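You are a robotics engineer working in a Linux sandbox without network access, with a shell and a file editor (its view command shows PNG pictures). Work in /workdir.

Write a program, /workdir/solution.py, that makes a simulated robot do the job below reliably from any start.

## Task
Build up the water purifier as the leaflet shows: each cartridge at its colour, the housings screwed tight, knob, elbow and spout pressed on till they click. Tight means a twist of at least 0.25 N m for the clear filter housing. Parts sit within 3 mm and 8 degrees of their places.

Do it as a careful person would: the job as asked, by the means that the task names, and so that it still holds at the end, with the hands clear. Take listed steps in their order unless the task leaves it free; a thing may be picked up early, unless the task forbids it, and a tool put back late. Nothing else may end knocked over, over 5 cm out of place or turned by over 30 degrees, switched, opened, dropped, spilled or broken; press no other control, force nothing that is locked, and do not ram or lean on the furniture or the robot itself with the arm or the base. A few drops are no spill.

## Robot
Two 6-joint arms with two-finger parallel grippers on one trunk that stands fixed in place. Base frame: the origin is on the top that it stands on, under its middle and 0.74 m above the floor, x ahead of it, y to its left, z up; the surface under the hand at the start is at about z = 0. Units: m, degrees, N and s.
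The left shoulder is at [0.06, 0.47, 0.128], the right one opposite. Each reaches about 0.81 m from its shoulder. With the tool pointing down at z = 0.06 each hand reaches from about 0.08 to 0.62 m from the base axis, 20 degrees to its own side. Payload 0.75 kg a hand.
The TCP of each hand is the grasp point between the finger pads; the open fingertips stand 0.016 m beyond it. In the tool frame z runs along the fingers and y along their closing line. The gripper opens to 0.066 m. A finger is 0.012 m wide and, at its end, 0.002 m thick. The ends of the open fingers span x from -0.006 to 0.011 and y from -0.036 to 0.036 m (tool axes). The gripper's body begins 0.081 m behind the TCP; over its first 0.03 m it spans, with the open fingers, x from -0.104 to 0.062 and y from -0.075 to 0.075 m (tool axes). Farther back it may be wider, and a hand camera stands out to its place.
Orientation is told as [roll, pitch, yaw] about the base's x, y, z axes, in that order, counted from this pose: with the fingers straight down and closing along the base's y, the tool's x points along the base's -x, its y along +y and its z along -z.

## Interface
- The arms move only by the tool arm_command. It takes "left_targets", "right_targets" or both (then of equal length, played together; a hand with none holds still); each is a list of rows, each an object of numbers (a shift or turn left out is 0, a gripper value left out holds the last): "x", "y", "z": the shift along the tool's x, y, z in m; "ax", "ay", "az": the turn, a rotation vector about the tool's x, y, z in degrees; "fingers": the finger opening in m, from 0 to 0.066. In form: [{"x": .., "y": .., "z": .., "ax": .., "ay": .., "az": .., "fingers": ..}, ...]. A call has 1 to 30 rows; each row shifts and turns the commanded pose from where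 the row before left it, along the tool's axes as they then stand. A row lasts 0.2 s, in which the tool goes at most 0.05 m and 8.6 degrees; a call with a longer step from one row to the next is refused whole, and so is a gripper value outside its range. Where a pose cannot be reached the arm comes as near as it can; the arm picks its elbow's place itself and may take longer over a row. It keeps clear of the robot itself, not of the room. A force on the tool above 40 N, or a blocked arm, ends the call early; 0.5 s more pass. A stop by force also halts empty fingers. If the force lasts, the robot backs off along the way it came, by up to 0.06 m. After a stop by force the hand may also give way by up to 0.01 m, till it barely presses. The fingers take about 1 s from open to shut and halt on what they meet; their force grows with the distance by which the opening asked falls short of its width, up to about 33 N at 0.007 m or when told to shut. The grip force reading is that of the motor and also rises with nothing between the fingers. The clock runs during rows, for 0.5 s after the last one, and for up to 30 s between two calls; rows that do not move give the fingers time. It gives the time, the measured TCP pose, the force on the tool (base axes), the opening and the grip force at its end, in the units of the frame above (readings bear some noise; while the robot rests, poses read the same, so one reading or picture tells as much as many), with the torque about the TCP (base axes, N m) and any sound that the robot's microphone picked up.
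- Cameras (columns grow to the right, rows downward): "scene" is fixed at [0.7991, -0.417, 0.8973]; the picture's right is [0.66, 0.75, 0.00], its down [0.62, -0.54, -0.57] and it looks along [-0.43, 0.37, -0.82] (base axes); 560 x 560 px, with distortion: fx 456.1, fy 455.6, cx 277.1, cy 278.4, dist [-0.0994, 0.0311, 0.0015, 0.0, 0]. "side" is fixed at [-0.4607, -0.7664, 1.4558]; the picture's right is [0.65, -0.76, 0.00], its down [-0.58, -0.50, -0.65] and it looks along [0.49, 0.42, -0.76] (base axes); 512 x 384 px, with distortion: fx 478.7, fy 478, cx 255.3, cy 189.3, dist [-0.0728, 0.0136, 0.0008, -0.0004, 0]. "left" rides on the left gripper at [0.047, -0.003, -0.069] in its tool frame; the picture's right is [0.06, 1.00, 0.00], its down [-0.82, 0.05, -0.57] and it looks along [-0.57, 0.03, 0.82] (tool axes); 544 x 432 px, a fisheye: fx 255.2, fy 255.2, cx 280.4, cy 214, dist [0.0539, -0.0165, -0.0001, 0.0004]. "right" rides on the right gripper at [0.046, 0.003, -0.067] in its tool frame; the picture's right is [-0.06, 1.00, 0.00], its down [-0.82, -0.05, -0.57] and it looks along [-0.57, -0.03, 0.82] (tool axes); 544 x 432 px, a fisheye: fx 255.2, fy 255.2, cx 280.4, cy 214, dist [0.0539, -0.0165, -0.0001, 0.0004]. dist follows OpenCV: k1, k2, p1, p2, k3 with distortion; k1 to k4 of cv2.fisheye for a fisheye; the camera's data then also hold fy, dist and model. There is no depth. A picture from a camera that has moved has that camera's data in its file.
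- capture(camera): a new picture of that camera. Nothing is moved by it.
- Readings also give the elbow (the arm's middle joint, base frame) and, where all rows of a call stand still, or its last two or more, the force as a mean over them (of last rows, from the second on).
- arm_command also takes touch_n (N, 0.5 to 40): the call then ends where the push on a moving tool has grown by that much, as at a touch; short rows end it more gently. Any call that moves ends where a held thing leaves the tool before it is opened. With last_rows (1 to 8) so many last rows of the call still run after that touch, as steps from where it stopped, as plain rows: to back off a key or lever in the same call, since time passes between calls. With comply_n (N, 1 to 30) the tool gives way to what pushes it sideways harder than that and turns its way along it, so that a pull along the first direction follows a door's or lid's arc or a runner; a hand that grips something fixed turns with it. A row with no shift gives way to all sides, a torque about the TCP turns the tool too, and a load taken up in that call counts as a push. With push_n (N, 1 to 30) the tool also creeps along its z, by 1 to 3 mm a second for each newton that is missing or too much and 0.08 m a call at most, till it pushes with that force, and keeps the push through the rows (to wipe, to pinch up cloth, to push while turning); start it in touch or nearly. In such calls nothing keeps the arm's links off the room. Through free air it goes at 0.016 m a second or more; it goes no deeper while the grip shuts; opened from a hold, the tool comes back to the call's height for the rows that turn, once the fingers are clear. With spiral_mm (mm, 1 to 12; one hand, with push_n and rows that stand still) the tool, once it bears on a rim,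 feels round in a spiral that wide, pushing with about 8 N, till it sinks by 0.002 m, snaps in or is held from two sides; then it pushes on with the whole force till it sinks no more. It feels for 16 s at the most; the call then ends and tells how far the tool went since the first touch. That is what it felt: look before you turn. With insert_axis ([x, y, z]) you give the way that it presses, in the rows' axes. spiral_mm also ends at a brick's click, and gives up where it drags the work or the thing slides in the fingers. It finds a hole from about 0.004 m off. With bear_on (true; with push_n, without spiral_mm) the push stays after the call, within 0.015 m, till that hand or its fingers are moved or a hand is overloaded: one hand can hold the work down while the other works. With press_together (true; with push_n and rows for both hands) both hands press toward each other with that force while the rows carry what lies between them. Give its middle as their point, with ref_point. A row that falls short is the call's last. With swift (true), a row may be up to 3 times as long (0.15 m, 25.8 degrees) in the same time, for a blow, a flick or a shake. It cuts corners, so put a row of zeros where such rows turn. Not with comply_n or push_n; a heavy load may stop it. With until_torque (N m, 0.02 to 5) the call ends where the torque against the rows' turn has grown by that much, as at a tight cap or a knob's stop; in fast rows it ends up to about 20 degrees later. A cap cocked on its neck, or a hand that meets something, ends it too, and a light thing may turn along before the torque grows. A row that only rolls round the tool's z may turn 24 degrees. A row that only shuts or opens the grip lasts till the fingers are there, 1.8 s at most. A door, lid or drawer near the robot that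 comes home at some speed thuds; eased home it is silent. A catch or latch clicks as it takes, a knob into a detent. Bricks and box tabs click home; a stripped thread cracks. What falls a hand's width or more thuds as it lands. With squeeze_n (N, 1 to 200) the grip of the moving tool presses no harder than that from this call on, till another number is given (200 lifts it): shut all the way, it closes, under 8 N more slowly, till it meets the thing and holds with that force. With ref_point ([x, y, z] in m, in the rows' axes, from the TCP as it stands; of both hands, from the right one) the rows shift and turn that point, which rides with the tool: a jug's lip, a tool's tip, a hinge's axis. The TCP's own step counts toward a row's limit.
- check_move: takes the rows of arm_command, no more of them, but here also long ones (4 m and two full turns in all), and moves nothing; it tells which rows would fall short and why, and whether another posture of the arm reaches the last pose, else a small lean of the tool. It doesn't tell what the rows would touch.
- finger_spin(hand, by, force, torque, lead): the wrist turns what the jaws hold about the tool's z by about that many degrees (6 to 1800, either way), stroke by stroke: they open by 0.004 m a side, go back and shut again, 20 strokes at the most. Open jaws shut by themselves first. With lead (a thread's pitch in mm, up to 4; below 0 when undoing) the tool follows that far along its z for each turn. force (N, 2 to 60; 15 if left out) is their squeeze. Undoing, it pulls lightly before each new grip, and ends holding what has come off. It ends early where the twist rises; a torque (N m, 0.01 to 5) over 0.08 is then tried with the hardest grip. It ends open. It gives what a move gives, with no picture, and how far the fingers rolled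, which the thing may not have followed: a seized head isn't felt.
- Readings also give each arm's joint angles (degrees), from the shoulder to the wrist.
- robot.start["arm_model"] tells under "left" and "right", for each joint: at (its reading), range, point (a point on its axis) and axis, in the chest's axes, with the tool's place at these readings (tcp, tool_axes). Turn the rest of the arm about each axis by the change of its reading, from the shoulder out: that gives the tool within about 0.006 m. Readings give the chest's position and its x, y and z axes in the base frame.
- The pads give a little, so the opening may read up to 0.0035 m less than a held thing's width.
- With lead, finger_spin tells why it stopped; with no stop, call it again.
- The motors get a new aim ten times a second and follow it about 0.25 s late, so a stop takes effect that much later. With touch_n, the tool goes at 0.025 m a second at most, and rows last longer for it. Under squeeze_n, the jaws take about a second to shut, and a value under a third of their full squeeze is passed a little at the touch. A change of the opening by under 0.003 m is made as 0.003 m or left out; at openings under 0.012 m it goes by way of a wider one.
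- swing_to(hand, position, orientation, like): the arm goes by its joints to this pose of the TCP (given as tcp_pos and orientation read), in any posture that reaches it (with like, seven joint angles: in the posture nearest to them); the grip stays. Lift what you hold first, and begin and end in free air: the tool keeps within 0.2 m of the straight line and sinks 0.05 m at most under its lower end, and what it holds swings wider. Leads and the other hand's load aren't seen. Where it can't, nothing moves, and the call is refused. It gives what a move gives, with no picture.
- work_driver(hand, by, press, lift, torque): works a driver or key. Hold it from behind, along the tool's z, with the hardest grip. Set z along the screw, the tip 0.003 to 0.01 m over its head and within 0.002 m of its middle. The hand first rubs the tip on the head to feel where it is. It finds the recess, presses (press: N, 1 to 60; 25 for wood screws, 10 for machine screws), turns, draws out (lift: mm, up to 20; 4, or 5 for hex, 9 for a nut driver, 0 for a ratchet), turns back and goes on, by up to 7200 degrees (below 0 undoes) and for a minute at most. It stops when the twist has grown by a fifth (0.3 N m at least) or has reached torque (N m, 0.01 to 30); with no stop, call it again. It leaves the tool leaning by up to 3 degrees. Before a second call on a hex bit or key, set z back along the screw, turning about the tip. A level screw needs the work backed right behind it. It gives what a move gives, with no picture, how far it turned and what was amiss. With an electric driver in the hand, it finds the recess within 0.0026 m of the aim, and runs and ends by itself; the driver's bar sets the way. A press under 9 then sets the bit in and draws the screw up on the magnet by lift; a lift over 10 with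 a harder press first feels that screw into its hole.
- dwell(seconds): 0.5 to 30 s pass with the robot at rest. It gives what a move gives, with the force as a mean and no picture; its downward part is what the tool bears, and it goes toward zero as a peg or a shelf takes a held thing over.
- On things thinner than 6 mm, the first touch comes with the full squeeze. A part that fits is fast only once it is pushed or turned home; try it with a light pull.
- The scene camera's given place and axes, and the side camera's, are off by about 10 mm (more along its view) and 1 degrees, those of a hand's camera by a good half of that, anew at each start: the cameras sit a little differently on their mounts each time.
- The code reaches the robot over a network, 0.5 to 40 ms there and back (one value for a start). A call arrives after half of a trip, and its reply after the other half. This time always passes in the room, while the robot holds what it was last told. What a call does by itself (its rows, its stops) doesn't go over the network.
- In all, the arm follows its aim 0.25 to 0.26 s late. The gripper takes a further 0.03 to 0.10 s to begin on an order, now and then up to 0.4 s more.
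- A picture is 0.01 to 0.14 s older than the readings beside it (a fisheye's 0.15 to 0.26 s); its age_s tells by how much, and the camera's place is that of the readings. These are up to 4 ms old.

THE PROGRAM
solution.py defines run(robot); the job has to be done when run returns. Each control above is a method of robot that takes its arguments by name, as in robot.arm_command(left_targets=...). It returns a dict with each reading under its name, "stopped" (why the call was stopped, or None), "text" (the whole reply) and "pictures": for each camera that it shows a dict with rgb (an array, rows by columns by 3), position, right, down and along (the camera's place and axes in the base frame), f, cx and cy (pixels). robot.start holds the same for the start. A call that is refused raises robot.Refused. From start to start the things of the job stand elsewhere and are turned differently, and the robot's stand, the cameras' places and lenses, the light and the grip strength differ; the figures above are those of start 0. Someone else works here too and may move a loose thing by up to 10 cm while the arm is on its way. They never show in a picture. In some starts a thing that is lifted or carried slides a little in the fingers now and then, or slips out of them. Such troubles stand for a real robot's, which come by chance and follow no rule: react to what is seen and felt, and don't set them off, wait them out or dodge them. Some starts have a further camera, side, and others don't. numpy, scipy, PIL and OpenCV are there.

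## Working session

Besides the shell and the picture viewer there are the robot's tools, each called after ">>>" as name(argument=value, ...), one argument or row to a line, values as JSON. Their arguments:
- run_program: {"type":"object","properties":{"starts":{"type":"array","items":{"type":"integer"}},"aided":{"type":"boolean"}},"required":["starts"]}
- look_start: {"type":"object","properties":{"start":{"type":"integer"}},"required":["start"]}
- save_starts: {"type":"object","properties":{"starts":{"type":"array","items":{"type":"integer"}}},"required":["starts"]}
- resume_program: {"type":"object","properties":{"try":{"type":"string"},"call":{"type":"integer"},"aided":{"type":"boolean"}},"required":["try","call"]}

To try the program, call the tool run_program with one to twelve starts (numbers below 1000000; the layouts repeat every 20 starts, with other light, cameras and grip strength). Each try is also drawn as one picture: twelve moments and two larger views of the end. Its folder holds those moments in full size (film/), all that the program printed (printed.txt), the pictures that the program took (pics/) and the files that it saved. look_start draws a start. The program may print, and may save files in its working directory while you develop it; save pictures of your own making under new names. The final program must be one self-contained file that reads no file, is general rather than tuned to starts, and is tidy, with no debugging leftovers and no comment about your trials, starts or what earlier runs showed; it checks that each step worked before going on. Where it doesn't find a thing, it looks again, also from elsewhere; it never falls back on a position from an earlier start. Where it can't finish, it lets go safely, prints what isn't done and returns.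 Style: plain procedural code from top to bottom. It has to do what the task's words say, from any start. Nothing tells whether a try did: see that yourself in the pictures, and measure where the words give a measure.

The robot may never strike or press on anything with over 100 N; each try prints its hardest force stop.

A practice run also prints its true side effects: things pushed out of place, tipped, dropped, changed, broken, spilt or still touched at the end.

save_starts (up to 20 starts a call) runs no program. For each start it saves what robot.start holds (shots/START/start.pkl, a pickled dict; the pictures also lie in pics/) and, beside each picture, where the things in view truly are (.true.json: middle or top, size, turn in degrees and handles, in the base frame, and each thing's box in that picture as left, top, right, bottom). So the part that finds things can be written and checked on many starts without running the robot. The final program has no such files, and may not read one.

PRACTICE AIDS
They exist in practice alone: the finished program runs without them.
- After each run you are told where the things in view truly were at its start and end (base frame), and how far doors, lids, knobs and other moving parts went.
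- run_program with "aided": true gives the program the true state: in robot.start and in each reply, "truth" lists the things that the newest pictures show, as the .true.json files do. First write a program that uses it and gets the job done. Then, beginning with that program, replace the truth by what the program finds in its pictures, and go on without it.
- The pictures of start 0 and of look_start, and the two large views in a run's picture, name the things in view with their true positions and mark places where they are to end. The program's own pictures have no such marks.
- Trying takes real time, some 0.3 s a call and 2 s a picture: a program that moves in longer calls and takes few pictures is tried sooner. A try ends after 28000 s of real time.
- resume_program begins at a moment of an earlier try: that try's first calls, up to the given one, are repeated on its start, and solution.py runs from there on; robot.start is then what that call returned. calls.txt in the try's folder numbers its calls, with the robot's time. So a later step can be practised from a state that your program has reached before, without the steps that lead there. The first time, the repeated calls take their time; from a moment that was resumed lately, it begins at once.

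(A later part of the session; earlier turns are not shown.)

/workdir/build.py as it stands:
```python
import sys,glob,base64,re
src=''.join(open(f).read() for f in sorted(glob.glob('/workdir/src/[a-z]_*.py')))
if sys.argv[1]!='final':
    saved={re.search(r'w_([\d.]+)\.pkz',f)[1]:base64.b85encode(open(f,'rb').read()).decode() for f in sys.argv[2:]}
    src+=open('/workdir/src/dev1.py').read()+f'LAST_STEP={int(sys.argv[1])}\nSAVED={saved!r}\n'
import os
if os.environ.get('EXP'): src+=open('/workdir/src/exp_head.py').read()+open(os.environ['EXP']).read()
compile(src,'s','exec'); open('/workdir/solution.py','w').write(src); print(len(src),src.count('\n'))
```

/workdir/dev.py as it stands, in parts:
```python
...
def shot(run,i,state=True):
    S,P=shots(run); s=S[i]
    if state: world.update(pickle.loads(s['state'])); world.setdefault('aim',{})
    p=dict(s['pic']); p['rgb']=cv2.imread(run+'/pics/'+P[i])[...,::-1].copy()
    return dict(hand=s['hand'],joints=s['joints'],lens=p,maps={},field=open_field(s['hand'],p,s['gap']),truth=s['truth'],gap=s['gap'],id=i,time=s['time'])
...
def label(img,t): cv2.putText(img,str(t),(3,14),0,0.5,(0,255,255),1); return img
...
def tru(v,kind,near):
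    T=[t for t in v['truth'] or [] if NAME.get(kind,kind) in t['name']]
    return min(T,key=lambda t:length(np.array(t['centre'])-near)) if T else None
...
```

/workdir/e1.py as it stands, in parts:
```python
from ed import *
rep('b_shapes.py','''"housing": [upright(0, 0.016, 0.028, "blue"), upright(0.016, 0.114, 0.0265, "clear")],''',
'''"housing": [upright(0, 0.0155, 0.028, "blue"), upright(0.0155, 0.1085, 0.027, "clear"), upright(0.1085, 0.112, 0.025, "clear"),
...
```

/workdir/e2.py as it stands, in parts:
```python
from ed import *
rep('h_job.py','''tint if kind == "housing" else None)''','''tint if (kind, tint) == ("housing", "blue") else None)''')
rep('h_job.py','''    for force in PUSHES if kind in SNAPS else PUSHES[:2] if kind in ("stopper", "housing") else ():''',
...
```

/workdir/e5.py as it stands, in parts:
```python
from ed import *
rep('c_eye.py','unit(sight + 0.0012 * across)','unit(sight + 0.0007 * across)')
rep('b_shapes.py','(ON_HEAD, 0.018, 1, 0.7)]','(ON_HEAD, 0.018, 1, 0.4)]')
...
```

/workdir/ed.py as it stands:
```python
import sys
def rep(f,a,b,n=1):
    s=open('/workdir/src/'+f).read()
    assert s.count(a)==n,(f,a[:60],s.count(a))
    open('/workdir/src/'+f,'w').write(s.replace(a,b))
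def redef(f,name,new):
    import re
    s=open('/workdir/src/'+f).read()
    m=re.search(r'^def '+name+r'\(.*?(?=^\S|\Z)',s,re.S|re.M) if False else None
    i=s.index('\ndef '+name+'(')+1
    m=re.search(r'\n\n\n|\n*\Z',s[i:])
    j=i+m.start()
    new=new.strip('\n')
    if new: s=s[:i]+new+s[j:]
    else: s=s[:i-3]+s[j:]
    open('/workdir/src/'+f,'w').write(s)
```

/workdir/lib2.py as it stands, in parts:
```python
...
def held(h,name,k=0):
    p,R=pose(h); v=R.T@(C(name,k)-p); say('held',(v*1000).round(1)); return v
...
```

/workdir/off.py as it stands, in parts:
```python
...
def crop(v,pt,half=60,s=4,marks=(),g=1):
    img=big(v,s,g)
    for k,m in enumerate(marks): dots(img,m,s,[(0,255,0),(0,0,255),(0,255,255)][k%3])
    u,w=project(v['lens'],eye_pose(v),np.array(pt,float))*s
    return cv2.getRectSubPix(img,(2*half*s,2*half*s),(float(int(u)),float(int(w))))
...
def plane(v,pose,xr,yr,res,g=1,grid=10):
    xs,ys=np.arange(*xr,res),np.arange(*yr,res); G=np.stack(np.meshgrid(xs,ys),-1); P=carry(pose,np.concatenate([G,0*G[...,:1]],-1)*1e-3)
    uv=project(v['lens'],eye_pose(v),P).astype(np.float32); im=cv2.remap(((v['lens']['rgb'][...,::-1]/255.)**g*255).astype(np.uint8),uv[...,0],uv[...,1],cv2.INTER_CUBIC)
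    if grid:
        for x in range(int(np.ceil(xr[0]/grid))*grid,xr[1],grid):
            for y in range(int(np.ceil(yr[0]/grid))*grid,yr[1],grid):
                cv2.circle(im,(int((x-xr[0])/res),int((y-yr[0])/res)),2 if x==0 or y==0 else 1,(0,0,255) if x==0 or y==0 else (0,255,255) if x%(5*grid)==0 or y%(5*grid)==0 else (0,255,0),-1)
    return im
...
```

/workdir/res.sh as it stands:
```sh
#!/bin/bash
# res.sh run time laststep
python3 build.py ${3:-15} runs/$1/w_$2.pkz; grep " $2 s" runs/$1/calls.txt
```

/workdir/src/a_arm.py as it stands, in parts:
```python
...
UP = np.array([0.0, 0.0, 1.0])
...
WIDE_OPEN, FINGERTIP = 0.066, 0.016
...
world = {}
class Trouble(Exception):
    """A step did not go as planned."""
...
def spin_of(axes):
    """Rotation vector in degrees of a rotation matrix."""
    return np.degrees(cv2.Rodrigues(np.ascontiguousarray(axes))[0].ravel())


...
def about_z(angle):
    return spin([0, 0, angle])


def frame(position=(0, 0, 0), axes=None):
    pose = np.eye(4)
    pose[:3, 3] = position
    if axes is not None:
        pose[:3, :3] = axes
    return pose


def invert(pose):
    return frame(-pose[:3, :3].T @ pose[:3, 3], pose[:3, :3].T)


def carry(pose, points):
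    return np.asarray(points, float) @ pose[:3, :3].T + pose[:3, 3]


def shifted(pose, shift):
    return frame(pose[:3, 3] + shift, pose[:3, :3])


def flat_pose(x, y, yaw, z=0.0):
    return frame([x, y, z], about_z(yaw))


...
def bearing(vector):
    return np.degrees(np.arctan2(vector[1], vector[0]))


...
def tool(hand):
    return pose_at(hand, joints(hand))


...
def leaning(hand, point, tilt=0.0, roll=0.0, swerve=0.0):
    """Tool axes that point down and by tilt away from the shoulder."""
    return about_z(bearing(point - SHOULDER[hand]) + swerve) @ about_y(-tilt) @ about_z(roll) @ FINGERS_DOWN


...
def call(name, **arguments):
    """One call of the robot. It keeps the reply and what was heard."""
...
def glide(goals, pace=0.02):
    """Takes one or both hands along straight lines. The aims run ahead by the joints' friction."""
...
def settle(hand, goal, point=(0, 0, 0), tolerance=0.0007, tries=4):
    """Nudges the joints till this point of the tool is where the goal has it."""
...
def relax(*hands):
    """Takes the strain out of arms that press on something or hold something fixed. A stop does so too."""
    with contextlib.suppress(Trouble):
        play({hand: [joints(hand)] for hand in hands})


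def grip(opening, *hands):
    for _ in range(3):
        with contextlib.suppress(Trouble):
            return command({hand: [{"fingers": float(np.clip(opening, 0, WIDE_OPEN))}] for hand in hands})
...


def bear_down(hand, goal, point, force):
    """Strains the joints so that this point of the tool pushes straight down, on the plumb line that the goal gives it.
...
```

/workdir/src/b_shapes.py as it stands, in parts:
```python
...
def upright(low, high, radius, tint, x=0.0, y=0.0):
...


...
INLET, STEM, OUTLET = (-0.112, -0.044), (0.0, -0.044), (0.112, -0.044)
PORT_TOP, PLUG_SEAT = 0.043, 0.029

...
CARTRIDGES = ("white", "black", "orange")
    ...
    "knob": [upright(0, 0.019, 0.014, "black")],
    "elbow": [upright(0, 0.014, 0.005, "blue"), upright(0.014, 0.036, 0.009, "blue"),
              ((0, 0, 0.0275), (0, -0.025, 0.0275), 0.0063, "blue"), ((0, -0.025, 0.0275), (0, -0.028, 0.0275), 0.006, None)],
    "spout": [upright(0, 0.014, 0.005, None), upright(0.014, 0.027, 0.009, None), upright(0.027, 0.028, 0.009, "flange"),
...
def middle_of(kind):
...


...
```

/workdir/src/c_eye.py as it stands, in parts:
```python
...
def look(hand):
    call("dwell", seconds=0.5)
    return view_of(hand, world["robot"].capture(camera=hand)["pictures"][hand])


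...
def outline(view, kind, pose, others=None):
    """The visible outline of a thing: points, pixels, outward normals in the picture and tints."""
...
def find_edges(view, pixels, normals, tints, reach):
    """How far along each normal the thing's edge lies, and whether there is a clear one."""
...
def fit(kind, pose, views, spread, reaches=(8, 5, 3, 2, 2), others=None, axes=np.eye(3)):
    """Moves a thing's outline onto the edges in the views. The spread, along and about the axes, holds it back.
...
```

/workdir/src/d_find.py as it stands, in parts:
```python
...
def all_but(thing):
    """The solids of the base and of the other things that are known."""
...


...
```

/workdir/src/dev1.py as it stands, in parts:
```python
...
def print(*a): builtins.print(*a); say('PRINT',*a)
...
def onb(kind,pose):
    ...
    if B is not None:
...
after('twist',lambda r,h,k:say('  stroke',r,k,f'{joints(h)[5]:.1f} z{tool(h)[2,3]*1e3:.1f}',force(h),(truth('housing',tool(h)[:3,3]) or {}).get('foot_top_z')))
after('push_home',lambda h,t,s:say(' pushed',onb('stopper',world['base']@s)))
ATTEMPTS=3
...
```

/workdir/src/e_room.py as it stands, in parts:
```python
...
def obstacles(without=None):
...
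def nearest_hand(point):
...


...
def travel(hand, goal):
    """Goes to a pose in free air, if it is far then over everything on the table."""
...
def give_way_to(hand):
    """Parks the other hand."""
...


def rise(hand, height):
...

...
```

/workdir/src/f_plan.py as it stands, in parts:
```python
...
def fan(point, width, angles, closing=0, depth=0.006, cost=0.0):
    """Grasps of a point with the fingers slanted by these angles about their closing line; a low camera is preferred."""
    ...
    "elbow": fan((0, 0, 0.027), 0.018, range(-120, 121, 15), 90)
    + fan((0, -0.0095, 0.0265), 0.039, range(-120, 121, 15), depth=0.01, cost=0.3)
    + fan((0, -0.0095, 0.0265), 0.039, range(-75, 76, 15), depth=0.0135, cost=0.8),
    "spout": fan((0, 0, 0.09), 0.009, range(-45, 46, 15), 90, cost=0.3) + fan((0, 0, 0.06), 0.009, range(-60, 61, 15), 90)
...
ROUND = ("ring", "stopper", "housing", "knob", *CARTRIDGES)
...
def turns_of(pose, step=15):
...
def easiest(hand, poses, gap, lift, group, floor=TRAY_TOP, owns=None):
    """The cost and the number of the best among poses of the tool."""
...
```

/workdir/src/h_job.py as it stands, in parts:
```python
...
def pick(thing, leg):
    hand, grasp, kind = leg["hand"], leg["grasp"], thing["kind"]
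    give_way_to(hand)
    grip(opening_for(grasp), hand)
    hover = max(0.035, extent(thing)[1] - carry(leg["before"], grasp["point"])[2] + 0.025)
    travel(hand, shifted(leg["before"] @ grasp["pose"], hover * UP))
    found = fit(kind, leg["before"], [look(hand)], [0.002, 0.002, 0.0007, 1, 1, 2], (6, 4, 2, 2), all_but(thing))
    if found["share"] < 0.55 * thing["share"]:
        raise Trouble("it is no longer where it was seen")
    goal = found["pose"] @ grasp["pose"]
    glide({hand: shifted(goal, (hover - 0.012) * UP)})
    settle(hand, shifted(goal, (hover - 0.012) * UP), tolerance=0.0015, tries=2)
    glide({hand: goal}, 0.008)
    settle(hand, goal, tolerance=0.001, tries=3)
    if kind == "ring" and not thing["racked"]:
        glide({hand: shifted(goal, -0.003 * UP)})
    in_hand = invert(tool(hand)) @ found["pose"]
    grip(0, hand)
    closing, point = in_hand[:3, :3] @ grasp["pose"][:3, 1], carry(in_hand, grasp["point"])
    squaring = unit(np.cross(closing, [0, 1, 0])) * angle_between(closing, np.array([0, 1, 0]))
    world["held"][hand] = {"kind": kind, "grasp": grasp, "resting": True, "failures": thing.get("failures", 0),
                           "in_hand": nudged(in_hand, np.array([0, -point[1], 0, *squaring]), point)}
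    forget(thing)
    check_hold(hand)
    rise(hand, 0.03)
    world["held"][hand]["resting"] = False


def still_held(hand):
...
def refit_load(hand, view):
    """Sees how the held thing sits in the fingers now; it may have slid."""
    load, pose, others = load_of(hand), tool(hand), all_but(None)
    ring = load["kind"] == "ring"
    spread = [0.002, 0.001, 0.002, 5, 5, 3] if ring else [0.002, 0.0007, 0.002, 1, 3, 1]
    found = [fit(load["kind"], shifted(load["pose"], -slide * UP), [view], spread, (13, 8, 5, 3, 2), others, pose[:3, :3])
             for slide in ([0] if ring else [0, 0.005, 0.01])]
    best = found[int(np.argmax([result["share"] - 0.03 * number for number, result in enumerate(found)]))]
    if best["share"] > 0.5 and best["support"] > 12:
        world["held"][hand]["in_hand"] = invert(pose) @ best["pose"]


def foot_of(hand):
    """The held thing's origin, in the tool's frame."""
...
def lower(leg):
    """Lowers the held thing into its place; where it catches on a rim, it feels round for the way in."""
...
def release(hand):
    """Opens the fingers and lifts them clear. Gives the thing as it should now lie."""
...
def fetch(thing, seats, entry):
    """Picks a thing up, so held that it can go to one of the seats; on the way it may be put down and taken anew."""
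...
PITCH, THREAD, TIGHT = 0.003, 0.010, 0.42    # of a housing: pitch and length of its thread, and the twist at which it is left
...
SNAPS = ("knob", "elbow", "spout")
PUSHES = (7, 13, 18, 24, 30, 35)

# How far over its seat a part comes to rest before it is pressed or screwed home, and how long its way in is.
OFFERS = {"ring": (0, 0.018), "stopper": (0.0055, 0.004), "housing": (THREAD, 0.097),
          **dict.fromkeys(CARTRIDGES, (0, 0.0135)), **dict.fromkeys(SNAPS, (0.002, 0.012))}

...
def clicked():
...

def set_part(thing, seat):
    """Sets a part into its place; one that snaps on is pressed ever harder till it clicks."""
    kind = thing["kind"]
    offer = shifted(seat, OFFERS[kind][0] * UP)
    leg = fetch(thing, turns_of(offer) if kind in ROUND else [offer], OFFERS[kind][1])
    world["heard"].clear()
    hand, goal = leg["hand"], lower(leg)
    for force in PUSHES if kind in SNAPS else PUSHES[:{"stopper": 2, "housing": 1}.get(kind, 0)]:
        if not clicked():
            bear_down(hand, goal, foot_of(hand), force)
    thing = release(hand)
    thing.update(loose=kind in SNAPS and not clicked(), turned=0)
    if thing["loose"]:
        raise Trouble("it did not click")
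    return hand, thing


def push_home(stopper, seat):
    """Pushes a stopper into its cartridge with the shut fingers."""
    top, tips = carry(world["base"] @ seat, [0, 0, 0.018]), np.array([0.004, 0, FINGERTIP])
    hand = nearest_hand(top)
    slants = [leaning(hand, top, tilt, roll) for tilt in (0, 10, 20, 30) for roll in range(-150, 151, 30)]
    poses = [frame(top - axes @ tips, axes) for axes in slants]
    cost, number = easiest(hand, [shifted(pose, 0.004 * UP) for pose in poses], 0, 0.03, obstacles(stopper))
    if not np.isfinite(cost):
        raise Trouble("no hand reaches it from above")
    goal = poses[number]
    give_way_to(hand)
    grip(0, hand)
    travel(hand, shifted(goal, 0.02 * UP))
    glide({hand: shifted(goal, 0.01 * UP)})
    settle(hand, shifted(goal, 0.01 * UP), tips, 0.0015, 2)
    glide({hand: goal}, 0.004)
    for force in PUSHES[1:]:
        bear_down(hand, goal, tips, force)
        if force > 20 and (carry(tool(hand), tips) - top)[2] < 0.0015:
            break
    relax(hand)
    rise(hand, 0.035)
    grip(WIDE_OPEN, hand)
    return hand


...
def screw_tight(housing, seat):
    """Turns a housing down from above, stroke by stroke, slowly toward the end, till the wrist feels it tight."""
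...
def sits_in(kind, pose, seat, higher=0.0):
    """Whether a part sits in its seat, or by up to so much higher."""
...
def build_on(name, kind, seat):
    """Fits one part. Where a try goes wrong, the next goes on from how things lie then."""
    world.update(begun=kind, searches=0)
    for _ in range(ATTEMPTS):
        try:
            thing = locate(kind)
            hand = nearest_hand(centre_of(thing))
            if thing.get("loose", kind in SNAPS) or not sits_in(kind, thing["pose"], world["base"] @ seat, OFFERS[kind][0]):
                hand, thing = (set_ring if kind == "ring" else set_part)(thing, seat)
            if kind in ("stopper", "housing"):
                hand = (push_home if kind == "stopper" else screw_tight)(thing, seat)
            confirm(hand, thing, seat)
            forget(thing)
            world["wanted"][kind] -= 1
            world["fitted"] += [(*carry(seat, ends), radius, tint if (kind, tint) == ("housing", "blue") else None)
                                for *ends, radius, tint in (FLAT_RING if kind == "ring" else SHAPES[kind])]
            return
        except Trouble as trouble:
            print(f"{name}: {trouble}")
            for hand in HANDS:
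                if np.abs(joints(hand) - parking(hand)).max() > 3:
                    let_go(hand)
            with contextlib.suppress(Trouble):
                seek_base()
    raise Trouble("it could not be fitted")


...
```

View /workdir/m.png

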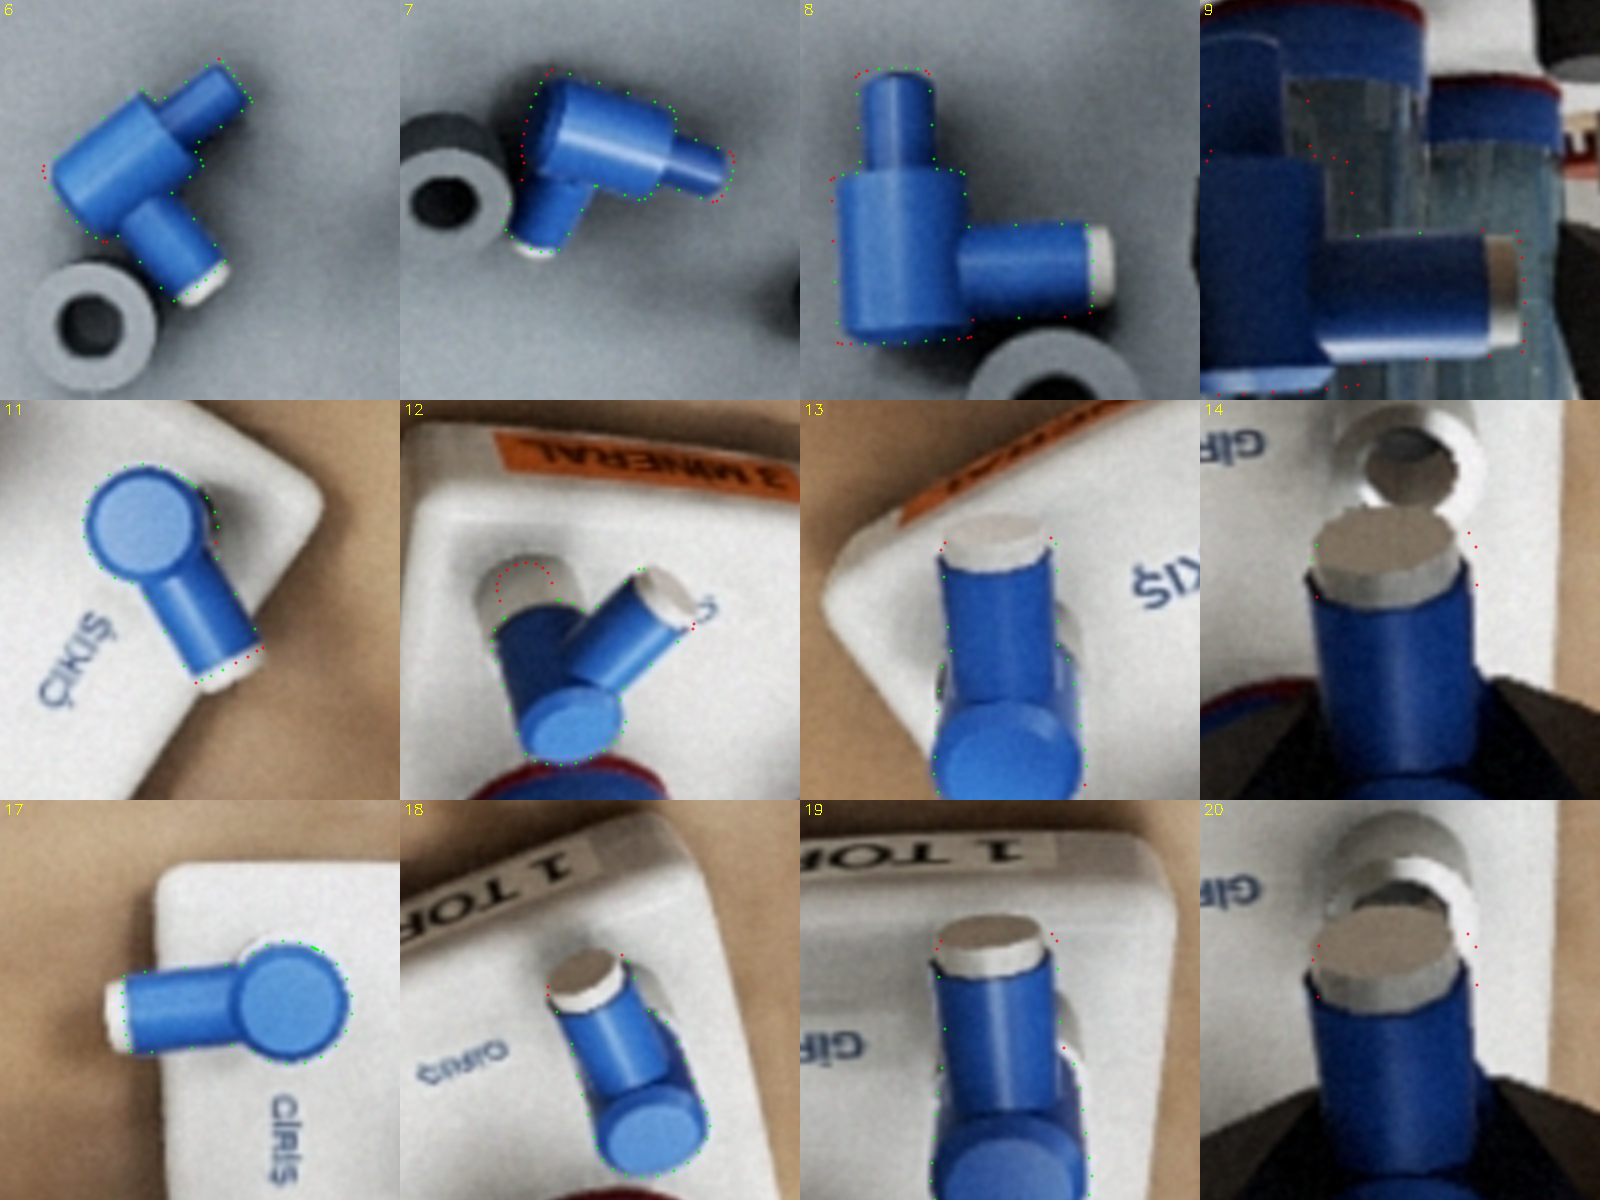

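```bash
cd /workdir && cat > t33.py <<'EOF'
exec(open('dev.py').read())
R='runs/028_start45'
ims=[]
def el(i,j):
    shot(R,j); pose=[t for t in world['things'] if t['kind']=='elbow'][0]['pose']; return shot(R,i),pose
side=frame((0,0,0),np.array([[0,0,1],[1,0,0],[0,1,0]],float))
for i,j in ((6,8),(8,8)):
    v,pose=el(i,j); pose=fit('elbow',pose,[v],[0.002,0.002,0.0003,0.3,0.3,3])['pose']
    ims.append(plane(v,pose@side,(-40,15),(-8,47),0.1,grid=5)[::-1].copy())
for i,j in ((17,19),):
    v,pose=el(i,j); pose=fit('elbow',pose,[v],[0.002,0.002,0.0003,0.3,0.3,3])['pose']
    ims.append(plane(v,pose@frame((0,0,0.0275),about_z(90)),(-40,15),(-28,27),0.1,grid=5)[::-1].copy())
cv2.imwrite('m.png',np.hstack(ims))
EOF
python3 t33.py
```

```text
(no output)
```

View /workdir/m.png

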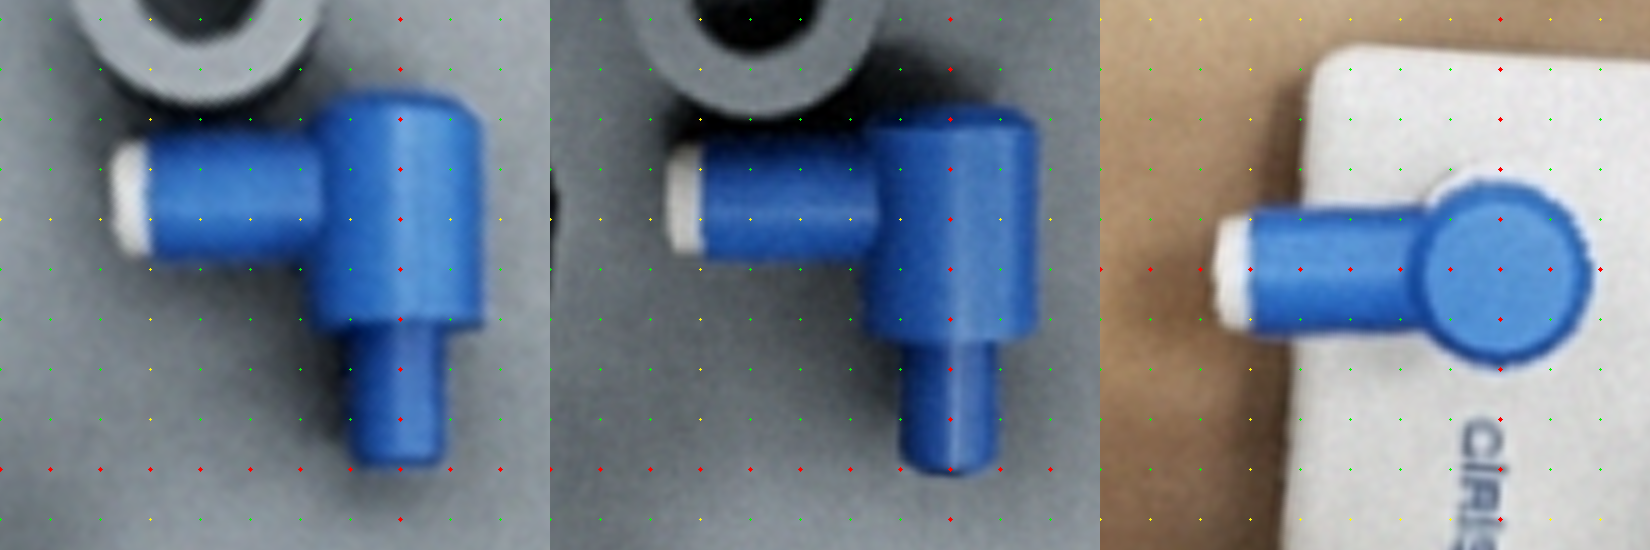

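```bash
cd /workdir && cat > e3.py <<'EOF'
from ed import *
rep('b_shapes.py','''    "elbow": [upright(0, 0.014, 0.005, "blue"), upright(0.014, 0.036, 0.009, "blue"),
              ((0, 0, 0.0275), (0, -0.025, 0.0275), 0.0063, "blue"), ((0, -0.025, 0.0275), (0, -0.028, 0.0275), 0.006, None)],''',
'''    "elbow": [upright(0, 0.0135, 0.0048, "blue"), upright(0.0135, 0.035, 0.0089, "blue"), upright(0.035, 0.036, 0.008, "blue"),
              ((0, 0, 0.027), (0, -0.025, 0.027), 0.0064, "blue"), ((0, -0.025, 0.027), (0, -0.028, 0.027), 0.0058, None)],''')
rep('b_shapes.py','PORT_TOP, PLUG_SEAT = 0.043, 0.029','PORT_TOP, PLUG_SEAT = 0.043, 0.030')
rep('f_plan.py','''    + fan((0, -0.0095, 0.0265), 0.039, range(-120, 121, 15), depth=0.01, cost=0.3)
    + fan((0, -0.0095, 0.0265), 0.039, range(-75, 76, 15), depth=0.0135, cost=0.8),''','''    + fan((0, -0.012, 0.027), 0.0415, range(-120, 121, 15), depth=0.01, cost=0.3)
    + fan((0, -0.012, 0.027), 0.0415, range(-75, 76, 15), depth=0.0135, cost=0.8),''')
rep('c_eye.py','''world["robot"].capture(camera=hand)["pictures"][hand]''','''call("capture", camera=hand)["pictures"][hand]''')
rep('h_job.py','best["support"] > 12','best["support"] > 9')
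rep('h_job.py','''    rise(hand, 0.03)
    world["held"][hand]["resting"] = False
''','''    rise(hand, 0.03)
    world["held"][hand]["resting"] = False
    world["heard"].clear()
''')
redef('h_job.py','set_part','''
def press(hand, goal, point, forces, depth=-np.inf):
    """Pushes down ever harder and steers against a drift aside, till it clicks or a firm push has gone so deep."""
    aim = goal
    for force in forces:
        if clicked():
            return
        bear_down(hand, aim, point, force)
        off = carry(tool(hand), point) - carry(goal, point)
        aim = shifted(aim, -0.6 * off * [1, 1, 0])
        if force > 20 and off[2] < depth:
            return


def set_part(thing, seat):
    """Sets a part into its place and presses it as far as the fingers' hold is good for."""
    kind = thing["kind"]
    height, entry, pushes = OFFERS[kind]
    offer = shifted(seat, height * UP)
    leg = fetch(thing, turns_of(offer) if kind in ROUND else [offer], entry)
    hand, goal = leg["hand"], lower(leg)
    press(hand, goal, foot_of(hand), PUSHES[:pushes])
    thing = release(hand)
    thing["turned"] = 0
    return hand, thing
''')
rep('h_job.py','''# How far over its seat a part comes to rest before it is pressed or screwed home, and how long its way in is.
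OFFERS = {"ring": (0, 0.018), "stopper": (0.0055, 0.004), "housing": (THREAD, 0.097),
          **dict.fromkeys(CARTRIDGES, (0, 0.0135)), **dict.fromkeys(SNAPS, (0.002, 0.012))}''',
'''# How far over its seat a part comes to rest before it is pressed or screwed home, how long its way in is,
# and how many of the pushes it gets while it is held.
OFFERS = {"ring": (0, 0.018, 0), "stopper": (0.0055, 0.004, 2), "housing": (THREAD, 0.097, 1), "knob": (0.001, 0.013, 1),
          "elbow": (0.001, 0.013, 1), "spout": (0.001, 0.013, len(PUSHES)), **dict.fromkeys(CARTRIDGES, (0, 0.0135, 0))}''')
redef('h_job.py','push_home','''
def push_home(thing, seat):
    """Pushes on a part's top with the fingertips, as upright as may be."""
    kind, tips = thing["kind"], np.array([0.004, 0, FINGERTIP])
    top = carry(world["base"] @ seat, [0, 0, 2 * middle_of(kind)[2]])
    hand, options = nearest_hand(top), []
    for tilt in (0, 10, 20, 30):
        poses = [frame(top - axes @ tips, axes) for roll in range(-150, 151, 15) for axes in [leaning(hand, top, tilt, roll)]]
        cost, number = easiest(hand, poses, PUSHING_GAP, 0.03, obstacles(thing))
        options.append((cost + tilt / 20, poses[number]))
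    cost, goal = min(options, key=lambda option: option[0])
    if not np.isfinite(cost):
        raise Trouble("no hand reaches it from above")
    give_way_to(hand)
    grip(PUSHING_GAP, hand)
    travel(hand, shifted(goal, 0.02 * UP))
    glide({hand: shifted(goal, 0.01 * UP)})
    settle(hand, shifted(goal, 0.01 * UP), tips, 0.001, 3)
    glide({hand: goal}, 0.004)
    press(hand, goal, tips, PUSHES, 0.0015 if kind == "stopper" else -np.inf)
    relax(hand)
    rise(hand, 0.035)
    return hand
''')
rep('h_job.py','PUSHES = (7, 13, 18, 24, 30, 35)','PUSHES, PUSHING_GAP = (7, 13, 18, 24, 30, 35), 0.006')
rep('h_job.py','''            if thing.get("loose", kind in SNAPS) or not sits_in(kind, thing["pose"], world["base"] @ seat, OFFERS[kind][0]):
                hand, thing = (set_ring if kind == "ring" else set_part)(thing, seat)
            if kind in ("stopper", "housing"):
                hand = (push_home if kind == "stopper" else screw_tight)(thing, seat)
''','''            if (kind == "spout" and not clicked()) or not sits_in(kind, thing["pose"], world["base"] @ seat, OFFERS[kind][0]):
                hand, thing = (set_ring if kind == "ring" else set_part)(thing, seat)
            if kind in ("stopper", "knob", "elbow") and not clicked():
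                hand = push_home(thing, seat)
            if kind == "housing":
                hand = screw_tight(thing, seat)
            if kind in SNAPS and not clicked():
                raise Trouble("it did not click")
''')
rep('h_job.py','''world.update(begun=kind, searches=0)''','''world.update(begun=kind, searches=0, heard=[])''')
rep('dev1.py',"onb('stopper',world['base']@s)","onb(t['kind'],world['base']@s)")
EOF
python3 e3.py; cat > t34.py <<'EOF'
exec(open('dev.py').read())
R='runs/028_start45'
def el(j):
    shot(R,j); return [t for t in world['things'] if t['kind']=='elbow'][0]
for ii,j in (((6,7),8),((8,),8),((11,12),13),((13,),13),((17,18),19),((23,24),25)):
    t=el(j); oth=all_but(t); V=[shot(R,i) for i in ii]
    r=fit('elbow',t['pose'],V,[0.004]*3+[8]*3,(5,3,2,2),oth); b=tru(V[0],'base',0); g=(world['base'][:3,3]-b['centre'])*[1,1,0]; T=tru(V[0],'elbow',0)
    print(ii,round(r['share'],2),r['support'],(carry(r['pose'],[0,-.012,.018])-g-T['centre'])*1e3,np.round(spin_of(r['pose'][:3,:3]),1),T['yaw'],T['tilt'], carry(invert(world['base']),r['pose'][:3,3])*1e3)
EOF
python3 t34.py; grep -n "capture" runs/028_start45/calls.txt | head -2; ./res.sh 028_start45 1146.7
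```

```text
(6, 7) 0.87 94 [ 1.292 -0.664  0.999] [ 74.8 -67.4  63.4] 1.0 90 [ 139.344 -342.647   15.353]
(8,) 0.86 44 [ 1.27  -0.266 -1.995] [ 74.3 -69.   64.5] 1.0 90 [ 139.241 -342.262   12.118]
(11, 12) 0.98 81 [ 0.542 -1.078  0.532] [ -4.1  -4.2 -29.8] -30.0 0 [113.632 -46.064  30.031]
(13,) 0.93 38 [ 0.404 -0.797 -0.735] [ -5.6   0.5 -30.5] -30.0 0 [112.046 -46.071  28.2  ]
(17, 18) 0.93 70 [ 0.555 -0.171 -0.214] [5.5 0.6 0.1] 1.0 5 [-111.425  -42.805   32.027]
(23, 24) 0.9 64 [ 1.294  1.84  -1.745] [ 7.6 -4.1 -0.8] -1.0 5 [-111.273  -40.078   31.039]
8:8 7.4 s capture
11:11 9.8 s capture
963984 2023
957 1146.7 s dwell
958 1146.7 s capture
```

```bash
cd /workdir && python3 - <<'EOF'
from ed import *
rep('c_eye.py','''call("capture", camera=hand)["pictures"][hand]''','''world["robot"].capture(camera=hand)["pictures"][hand]''')
EOF
./res.sh 028_start45 1146.7
```

```text
963991 2023
957 1146.7 s dwell
958 1146.7 s capture
```

>>> resume_program(
  try="028_start45",
  call=957,
  aided=true,
)

```text
start 45: the program ran to its end; ended at 1326 s after 136 calls; force stops 3, the hardest at 42 N; side effects: none; picture: runs/029_start45/film.png
truly, at the start (base frame, m): purifier base middle [0.381, -0.048, 0.029], turned 2.0 degrees; red sealing ring middle [0.31, 0.323, 0.013], turned -90.0 degrees; white filter cartridge middle [0.51, 0.21, 0.047], turned 162.0 degrees; blue cartridge stopper middle [0.559, 0.298, 0.01], turned -157.0 degrees; red sealing ring middle [0.31, 0.235, 0.013], turned -90.0 degrees; black filter cartridge middle [0.48, 0.147, 0.047], turned -90.0 degrees; blue cartridge stopper middle [0.418, 0.22, 0.013], turned 102.0 degrees; red sealing ring middle [0.31, 0.147, 0.013], turned -90.0 degrees; orange filter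 cartridge middle [0.48, 0.323, 0.047], turned -90.0 degrees; blue cartridge stopper middle [0.472, 0.088, 0.009], turned 159.0 degrees; clear filter housing middle [0.448, -0.286, 0.032], turned -44.0 degrees; clear filter housing middle [0.51, -0.448, 0.032], turned 78.0 degrees; clear filter housing middle [0.522, -0.583, 0.028], turned 143.0 degrees; blue inlet elbow middle [0.377, -0.371, 0.012], turned 1.0 degrees; black flow knob middle [0.303, -0.546, 0.01], turned 126.0 degrees; swan neck spout middle [0.359, -0.305, 0.076], turned -90.0 degrees
truly, at the end (base frame, m): purifier base middle [0.247, -0.007, 0.029], turned -1.0 degrees; red sealing ring middle [0.335, 0.018, 0.032], turned -45.0 degrees; white filter cartridge middle [0.16, 0.023, 0.087], turned 176.0 degrees; blue cartridge stopper middle [0.248, 0.021, 0.13], turned 129.0 degrees; red sealing ring middle [0.247, 0.021, 0.032], turned -59.0 degrees; black filter cartridge middle [0.248, 0.021, 0.087], turned -77.0 degrees; blue cartridge stopper middle [0.16, 0.023, 0.13], turned 56.0 degrees; red sealing ring middle [0.159, 0.023, 0.032], turned -61.0 degrees; orange filter cartridge middle [0.336, 0.019, 0.087], turned -122.0 degrees; blue cartridge stopper middle [0.336, 0.019, 0.13], turned 152.0 degrees; clear filter housing middle [0.335, 0.019, 0.091], turned -81.0 degrees; clear filter housing middle [0.159, 0.023, 0.091], turned 41.0 degrees; clear filter housing middle [0.247, 0.021, 0.091], turned -72.0 degrees; blue inlet elbow middle [0.058, 0.048, 0.008], turned -26.0 degrees; black flow knob middle [0.246, -0.051, 0.044], turned 111.0 degrees; swan neck spout middle [0.358, -0.305, 0.076], turned -90.0 degrees
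elbow: it did not click
elbow: no hand can take it as it lies
elbow: no hand can take it as it lies
Stopped: it could not be fitted
Not done: elbow, spout
```

```bash
cd /workdir && cat runs/029_start45/out.txt | cut -c1-230
```

```text
1146.7 ===== elbow cpu 1 calls 0 pics 0
1154.3  examine #0 True elbow [ 381.4 -372.4   12.6] y-15 t92 | err [ 3.6 -0.9  0.6] y1.0 t90 share 0.90  
1154.3  plan right cost 8.5 final False tilts 32 60 point [  0. -12.  27.]
1166.8  picked #2 ('elbow', 0.76, 39) elbow [ 382.3 -372.5   45.2] y-17 t92 | err [ 3.5 -1.   0.2] y2.0 t90 g 0.0399
1173.9   load #3 [(0.64, 25), (0.61, 23), (0.13, 5)] d [ 2.  -0.5  1.6] [-0.4  0.1  0.4]
1173.9   base #3 (0.81, 78) 96 d [ 0.3 -0.3  0.6] -0.0
1178.2   load #4 [(0.57, 20), (0.23, 9), (0.24, 10)] d [-0.3 -0.1  0.5] [-0.1 -0.7 -0. ]
1178.2   base #4 (0.92, 70) 76 d [ 0.8 -0.2  0.5] 0.3
1181.0  lined up onbase [105.6 -56.4  69.9] t0.2 | true [106.1 -56.5  71. ] y-31 t2 z[0.052, 0.09]
1182.6  lowered onbase [105.8 -55.1  53.7] t0.9 | true [106.1 -55.5  55. ] y-31 t2 z[0.036, 0.074] F[1.5, 1.1, 3.1] T[0.05, 0.29, 0.23] g0.0399
1185.3  released onbase [105.8 -55.1  53.7] t0.9 | true [104.  -54.6  48. ] y-33 t0 z[0.03, 0.066]
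1191.0  examine #5 True elbow [351.6 -67.   48.9] y-36 t6 | err [ 0.8 -3.6  0.9] y-36.0 t0 share 0.96  
1191.0  plan right cost 1.6 final True tilts 13 15 point [ 0.  0. 27.]
1200.6  picked #7 ('elbow', 0.85, 34) elbow [349.9 -66.8  80.7] y-36 t6 | err [-0.9 -3.4  0.7] y-35.0 t4 g 0.0166
1205.0   load #8 [(1.0, 18), (1.0, 19), (0.04, 1)] d [-0.7 -0.5  0. ] [-0.3  0.6 -0.3]
1205.0   base #8 (0.94, 45) 48 d [ 0.5 -0.7  0.1] 0.3
1207.4   load #9 [(0.86, 12), (0.21, 3), (0.2, 4)] d [ 0.1  0.1 -0.1] [-0.   0.1  0. ]
1207.4   base #9 (1.0, 23) 23 d [ 1.1 -0.3 -0.2] 0.2
1208.9  lined up onbase [-110.7  -58.5   66.3] t0.1 | true [-112.3  -54.    66. ] y1 t5 z[0.046, 0.086]
1228.6   spiral s allow a turn about the tool's z of: [180.0, -160.0] the right tool went since the first touch: [-0.0015, 0.0009, -0.0038] chest position: [0.0, -0.0, 0.1281] chest axes: [[1.0, 0.0, 0.0], [0.0, 1.0, 0.0], [0.0, 0
1231.3   load #10 [(0.75, 12), (0.0, 0), (0.17, 3)] d [-3.   0.1 -3.1] [-0.  -1.6 -0. ]
1231.3   base #10 (0.94, 30) 32 d [ 1.1 -0.3 -0.1] 0.4
1233.3   load #11 [(0.67, 10), (0.27, 3), (0.12, 2)] d [ 0.3  0.1 -0.4] [ 0.1 -1.3  0.1]
1233.3   base #11 (0.89, 17) 19 d [ 1.  -0.1 -0.2] 0.3
1234.0  lined up onbase [-110.5  -59.    67.8] t0.1 | true [-110.2  -56.8   71. ] y9 t11 z[0.049, 0.093]
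1254.0   spiral allow a turn about the tool's z of: [180.0, -160.0] the right tool went since the first touch: [0.0, 0.001, -0.0019] chest position: [0.0, -0.0, 0.1281] chest axes: [[1.0, 0.0, 0.0001], [0.0, 1.0, 0.0], [-0.0001, 0
1254.0  lowered onbase [-111.2  -48.    50.4] t4.5 | true [-110.9  -42.9   62. ] y7 t41 z[0.034, 0.09] F[5.4, 9.6, 13.2] T[-0.37, 0.08, 0.12] g0.0166
1255.5   bear 7 [-0.   1.6  2.3] F[4.8, 12.1, 7.2] T[0.51, -0.38, 0.13] g0.0168 [0.034, 0.09]
1258.9  released onbase [-110.7  -57.3   51.1] t0.8 | true [-186.8   45.7   10. ] y62 t72 z[-0.005, 0.025]
1265.2   bear 7 [-0. -3. -4.] F[0.8, 0.1, 2.2] T[0.3, -0.1, 0.04] g0.0056 [-0.003, 0.019]
1266.3   bear 13 [ -0.7  -7.3 -15.6] F[0.8, 1.2, 4.6] T[-0.32, 0.07, 0.02] g0.0056 [-0.003, 0.019]
1267.8   bear 18 [ -0.9  -8.5 -20.8] F[-1.4, -8.7, 22.9] T[0.86, -0.36, -0.06] g0.0056 [-0.003, 0.019]
1268.9   bear 24 [ -1.2 -10.5 -20.9] F[-3.1, -17.8, 35.4] T[0.77, -0.47, -0.07] g0.0056 [-0.003, 0.019]
1269.7   ! arm_command stopped in row 2 (right hand): the force on the tool passed its limit at 42 N (the readings are from after the 
1269.7   bear 30 [ -1.7 -13.1 -20.3] F[-0.4, -5.8, 2.6] T[1.19, -0.22, -0.13] g0.0056 [-0.003, 0.019]
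1271.5   ! arm_command stopped in row 7 (right hand): the force on the tool passed its limit at 40 N (the readings are from after the 
1271.5   bear 35 [ -2.2 -15.6 -20.2] F[-1.0, -4.5, 3.1] T[1.35, -0.24, -0.11] g0.0056 [-0.003, 0.019]
1273.6  pushed onbase [-112.  -58.   48.] t0.0 | true [-189.9   51.7    8. ] y-25 t90 z[-0.003, 0.019]
1273.6 PRINT elbow: it did not click
1278.5   base #12 (0.95, 138) 145 d [-1.4 -5.1 -0.5] 2.1
1278.5 seek base [248.4  -8.6] -1.6 | true [247.  -7.] -1
1294.1  examine #15 True elbow [61.3 46.5  8.9] y-54 t93 | err [1.9 0.1 0.9] y-26.0 t90 share 0.93  
1294.1 PRINT elbow: no hand can take it as it lies
1305.3   base #17 (0.94, 102) 109 d [-0.5 -0.1 -0.9] 0.2
1305.3 seek base [247.9  -8.7] -1.3 | true [247.  -7.] -1
1313.9  examine #18 True elbow [61.  46.5  8.5] y-51 t93 | err [2.2 0.2 0.5] y-26.0 t90 share 0.92  
1313.9 PRINT elbow: no hand can take it as it lies
1325.0   base #20 (0.94, 102) 109 d [ 0.2 -0.3 -0.5] 0.0
1325.0 seek base [248.1  -9. ] -1.3 | true [247.  -7.] -1
1325.0 PRINT Stopped: it could not be fitted
1326.5 PRINT Not done: elbow, spout
1326.5 END cpu 14 calls 115 pics 21
```

```bash
cd /workdir && cat > t35.py <<'EOF'
exec(open('dev.py').read())
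ims=[]
for R,ii,j in (('runs/029_start45',(5,6,7),7),('runs/028_start45',(11,12,13),13)):
    shot(R,j); t=[t for t in world['things'] if t['kind']=='elbow'][0]; oth=all_but(t); V=[shot(R,i) for i in ii]; shot(R,j)
    T=tru(V[0],'elbow',0); P=flat_pose(*t['pose'][:2,3],T['yaw'],0.03)
    P=shifted(P,(carry(t['pose'],[0,0,.03])-carry(P,[0,0,.03]))*[1,1,0])
    for sp in ([0.004]*3+[8]*3,[0.004]*3+[3,3,8],[0.004]*3+[1.5,1.5,8],[0.004]*3+[.1,.1,8]):
        r=fit('elbow',P,V[:2],sp,(5,3,2,2),oth); print(round(r['share'],2),r['support'],r['pose'][2,:2]*57,carry(invert(world['base']),r['pose'][:3,3])*1e3,bearing(r['pose'][:,0]))
    for v in V:
        pts,px,nr,ti=outline(v,'elbow',r['pose'],oth); off,cl=find_edges(v,px,nr,ti,3)
        ims.append(label(crop(v,carry(r['pose'],middle_of('elbow')),44,6,[px,(px+off[:,None]*nr)[cl]]),v['id']))
cv2.imwrite('m.png',np.vstack([np.hstack(ims[:3]),np.hstack(ims[3:])]))
EOF
python3 t35.py
```

```text
0.95 80 [ 4.823 -2.876] [113.876 -46.62   30.111] -35.42346756455759
0.86 67 [ 2.504 -1.509] [113.33  -45.888  30.295] -36.672092920082676
0.81 62 [ 0.916 -0.814] [112.812 -45.126  30.131] -36.92925319480484
0.73 56 [ 0.003 -0.006] [112.605 -44.498  29.997] -36.9804570978722
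1.0 82 [ 5.084 -2.545] [113.759 -45.965  30.059] -29.838294175378238
0.91 70 [ 1.755 -1.231] [112.563 -44.735  29.875] -30.329560357578693
0.88 66 [ 0.257 -0.392] [112.047 -44.082  29.833] -30.585041613878715
0.88 66 [ 0.001 -0.003] [112.    -43.868  29.799] -30.66059608332422
```

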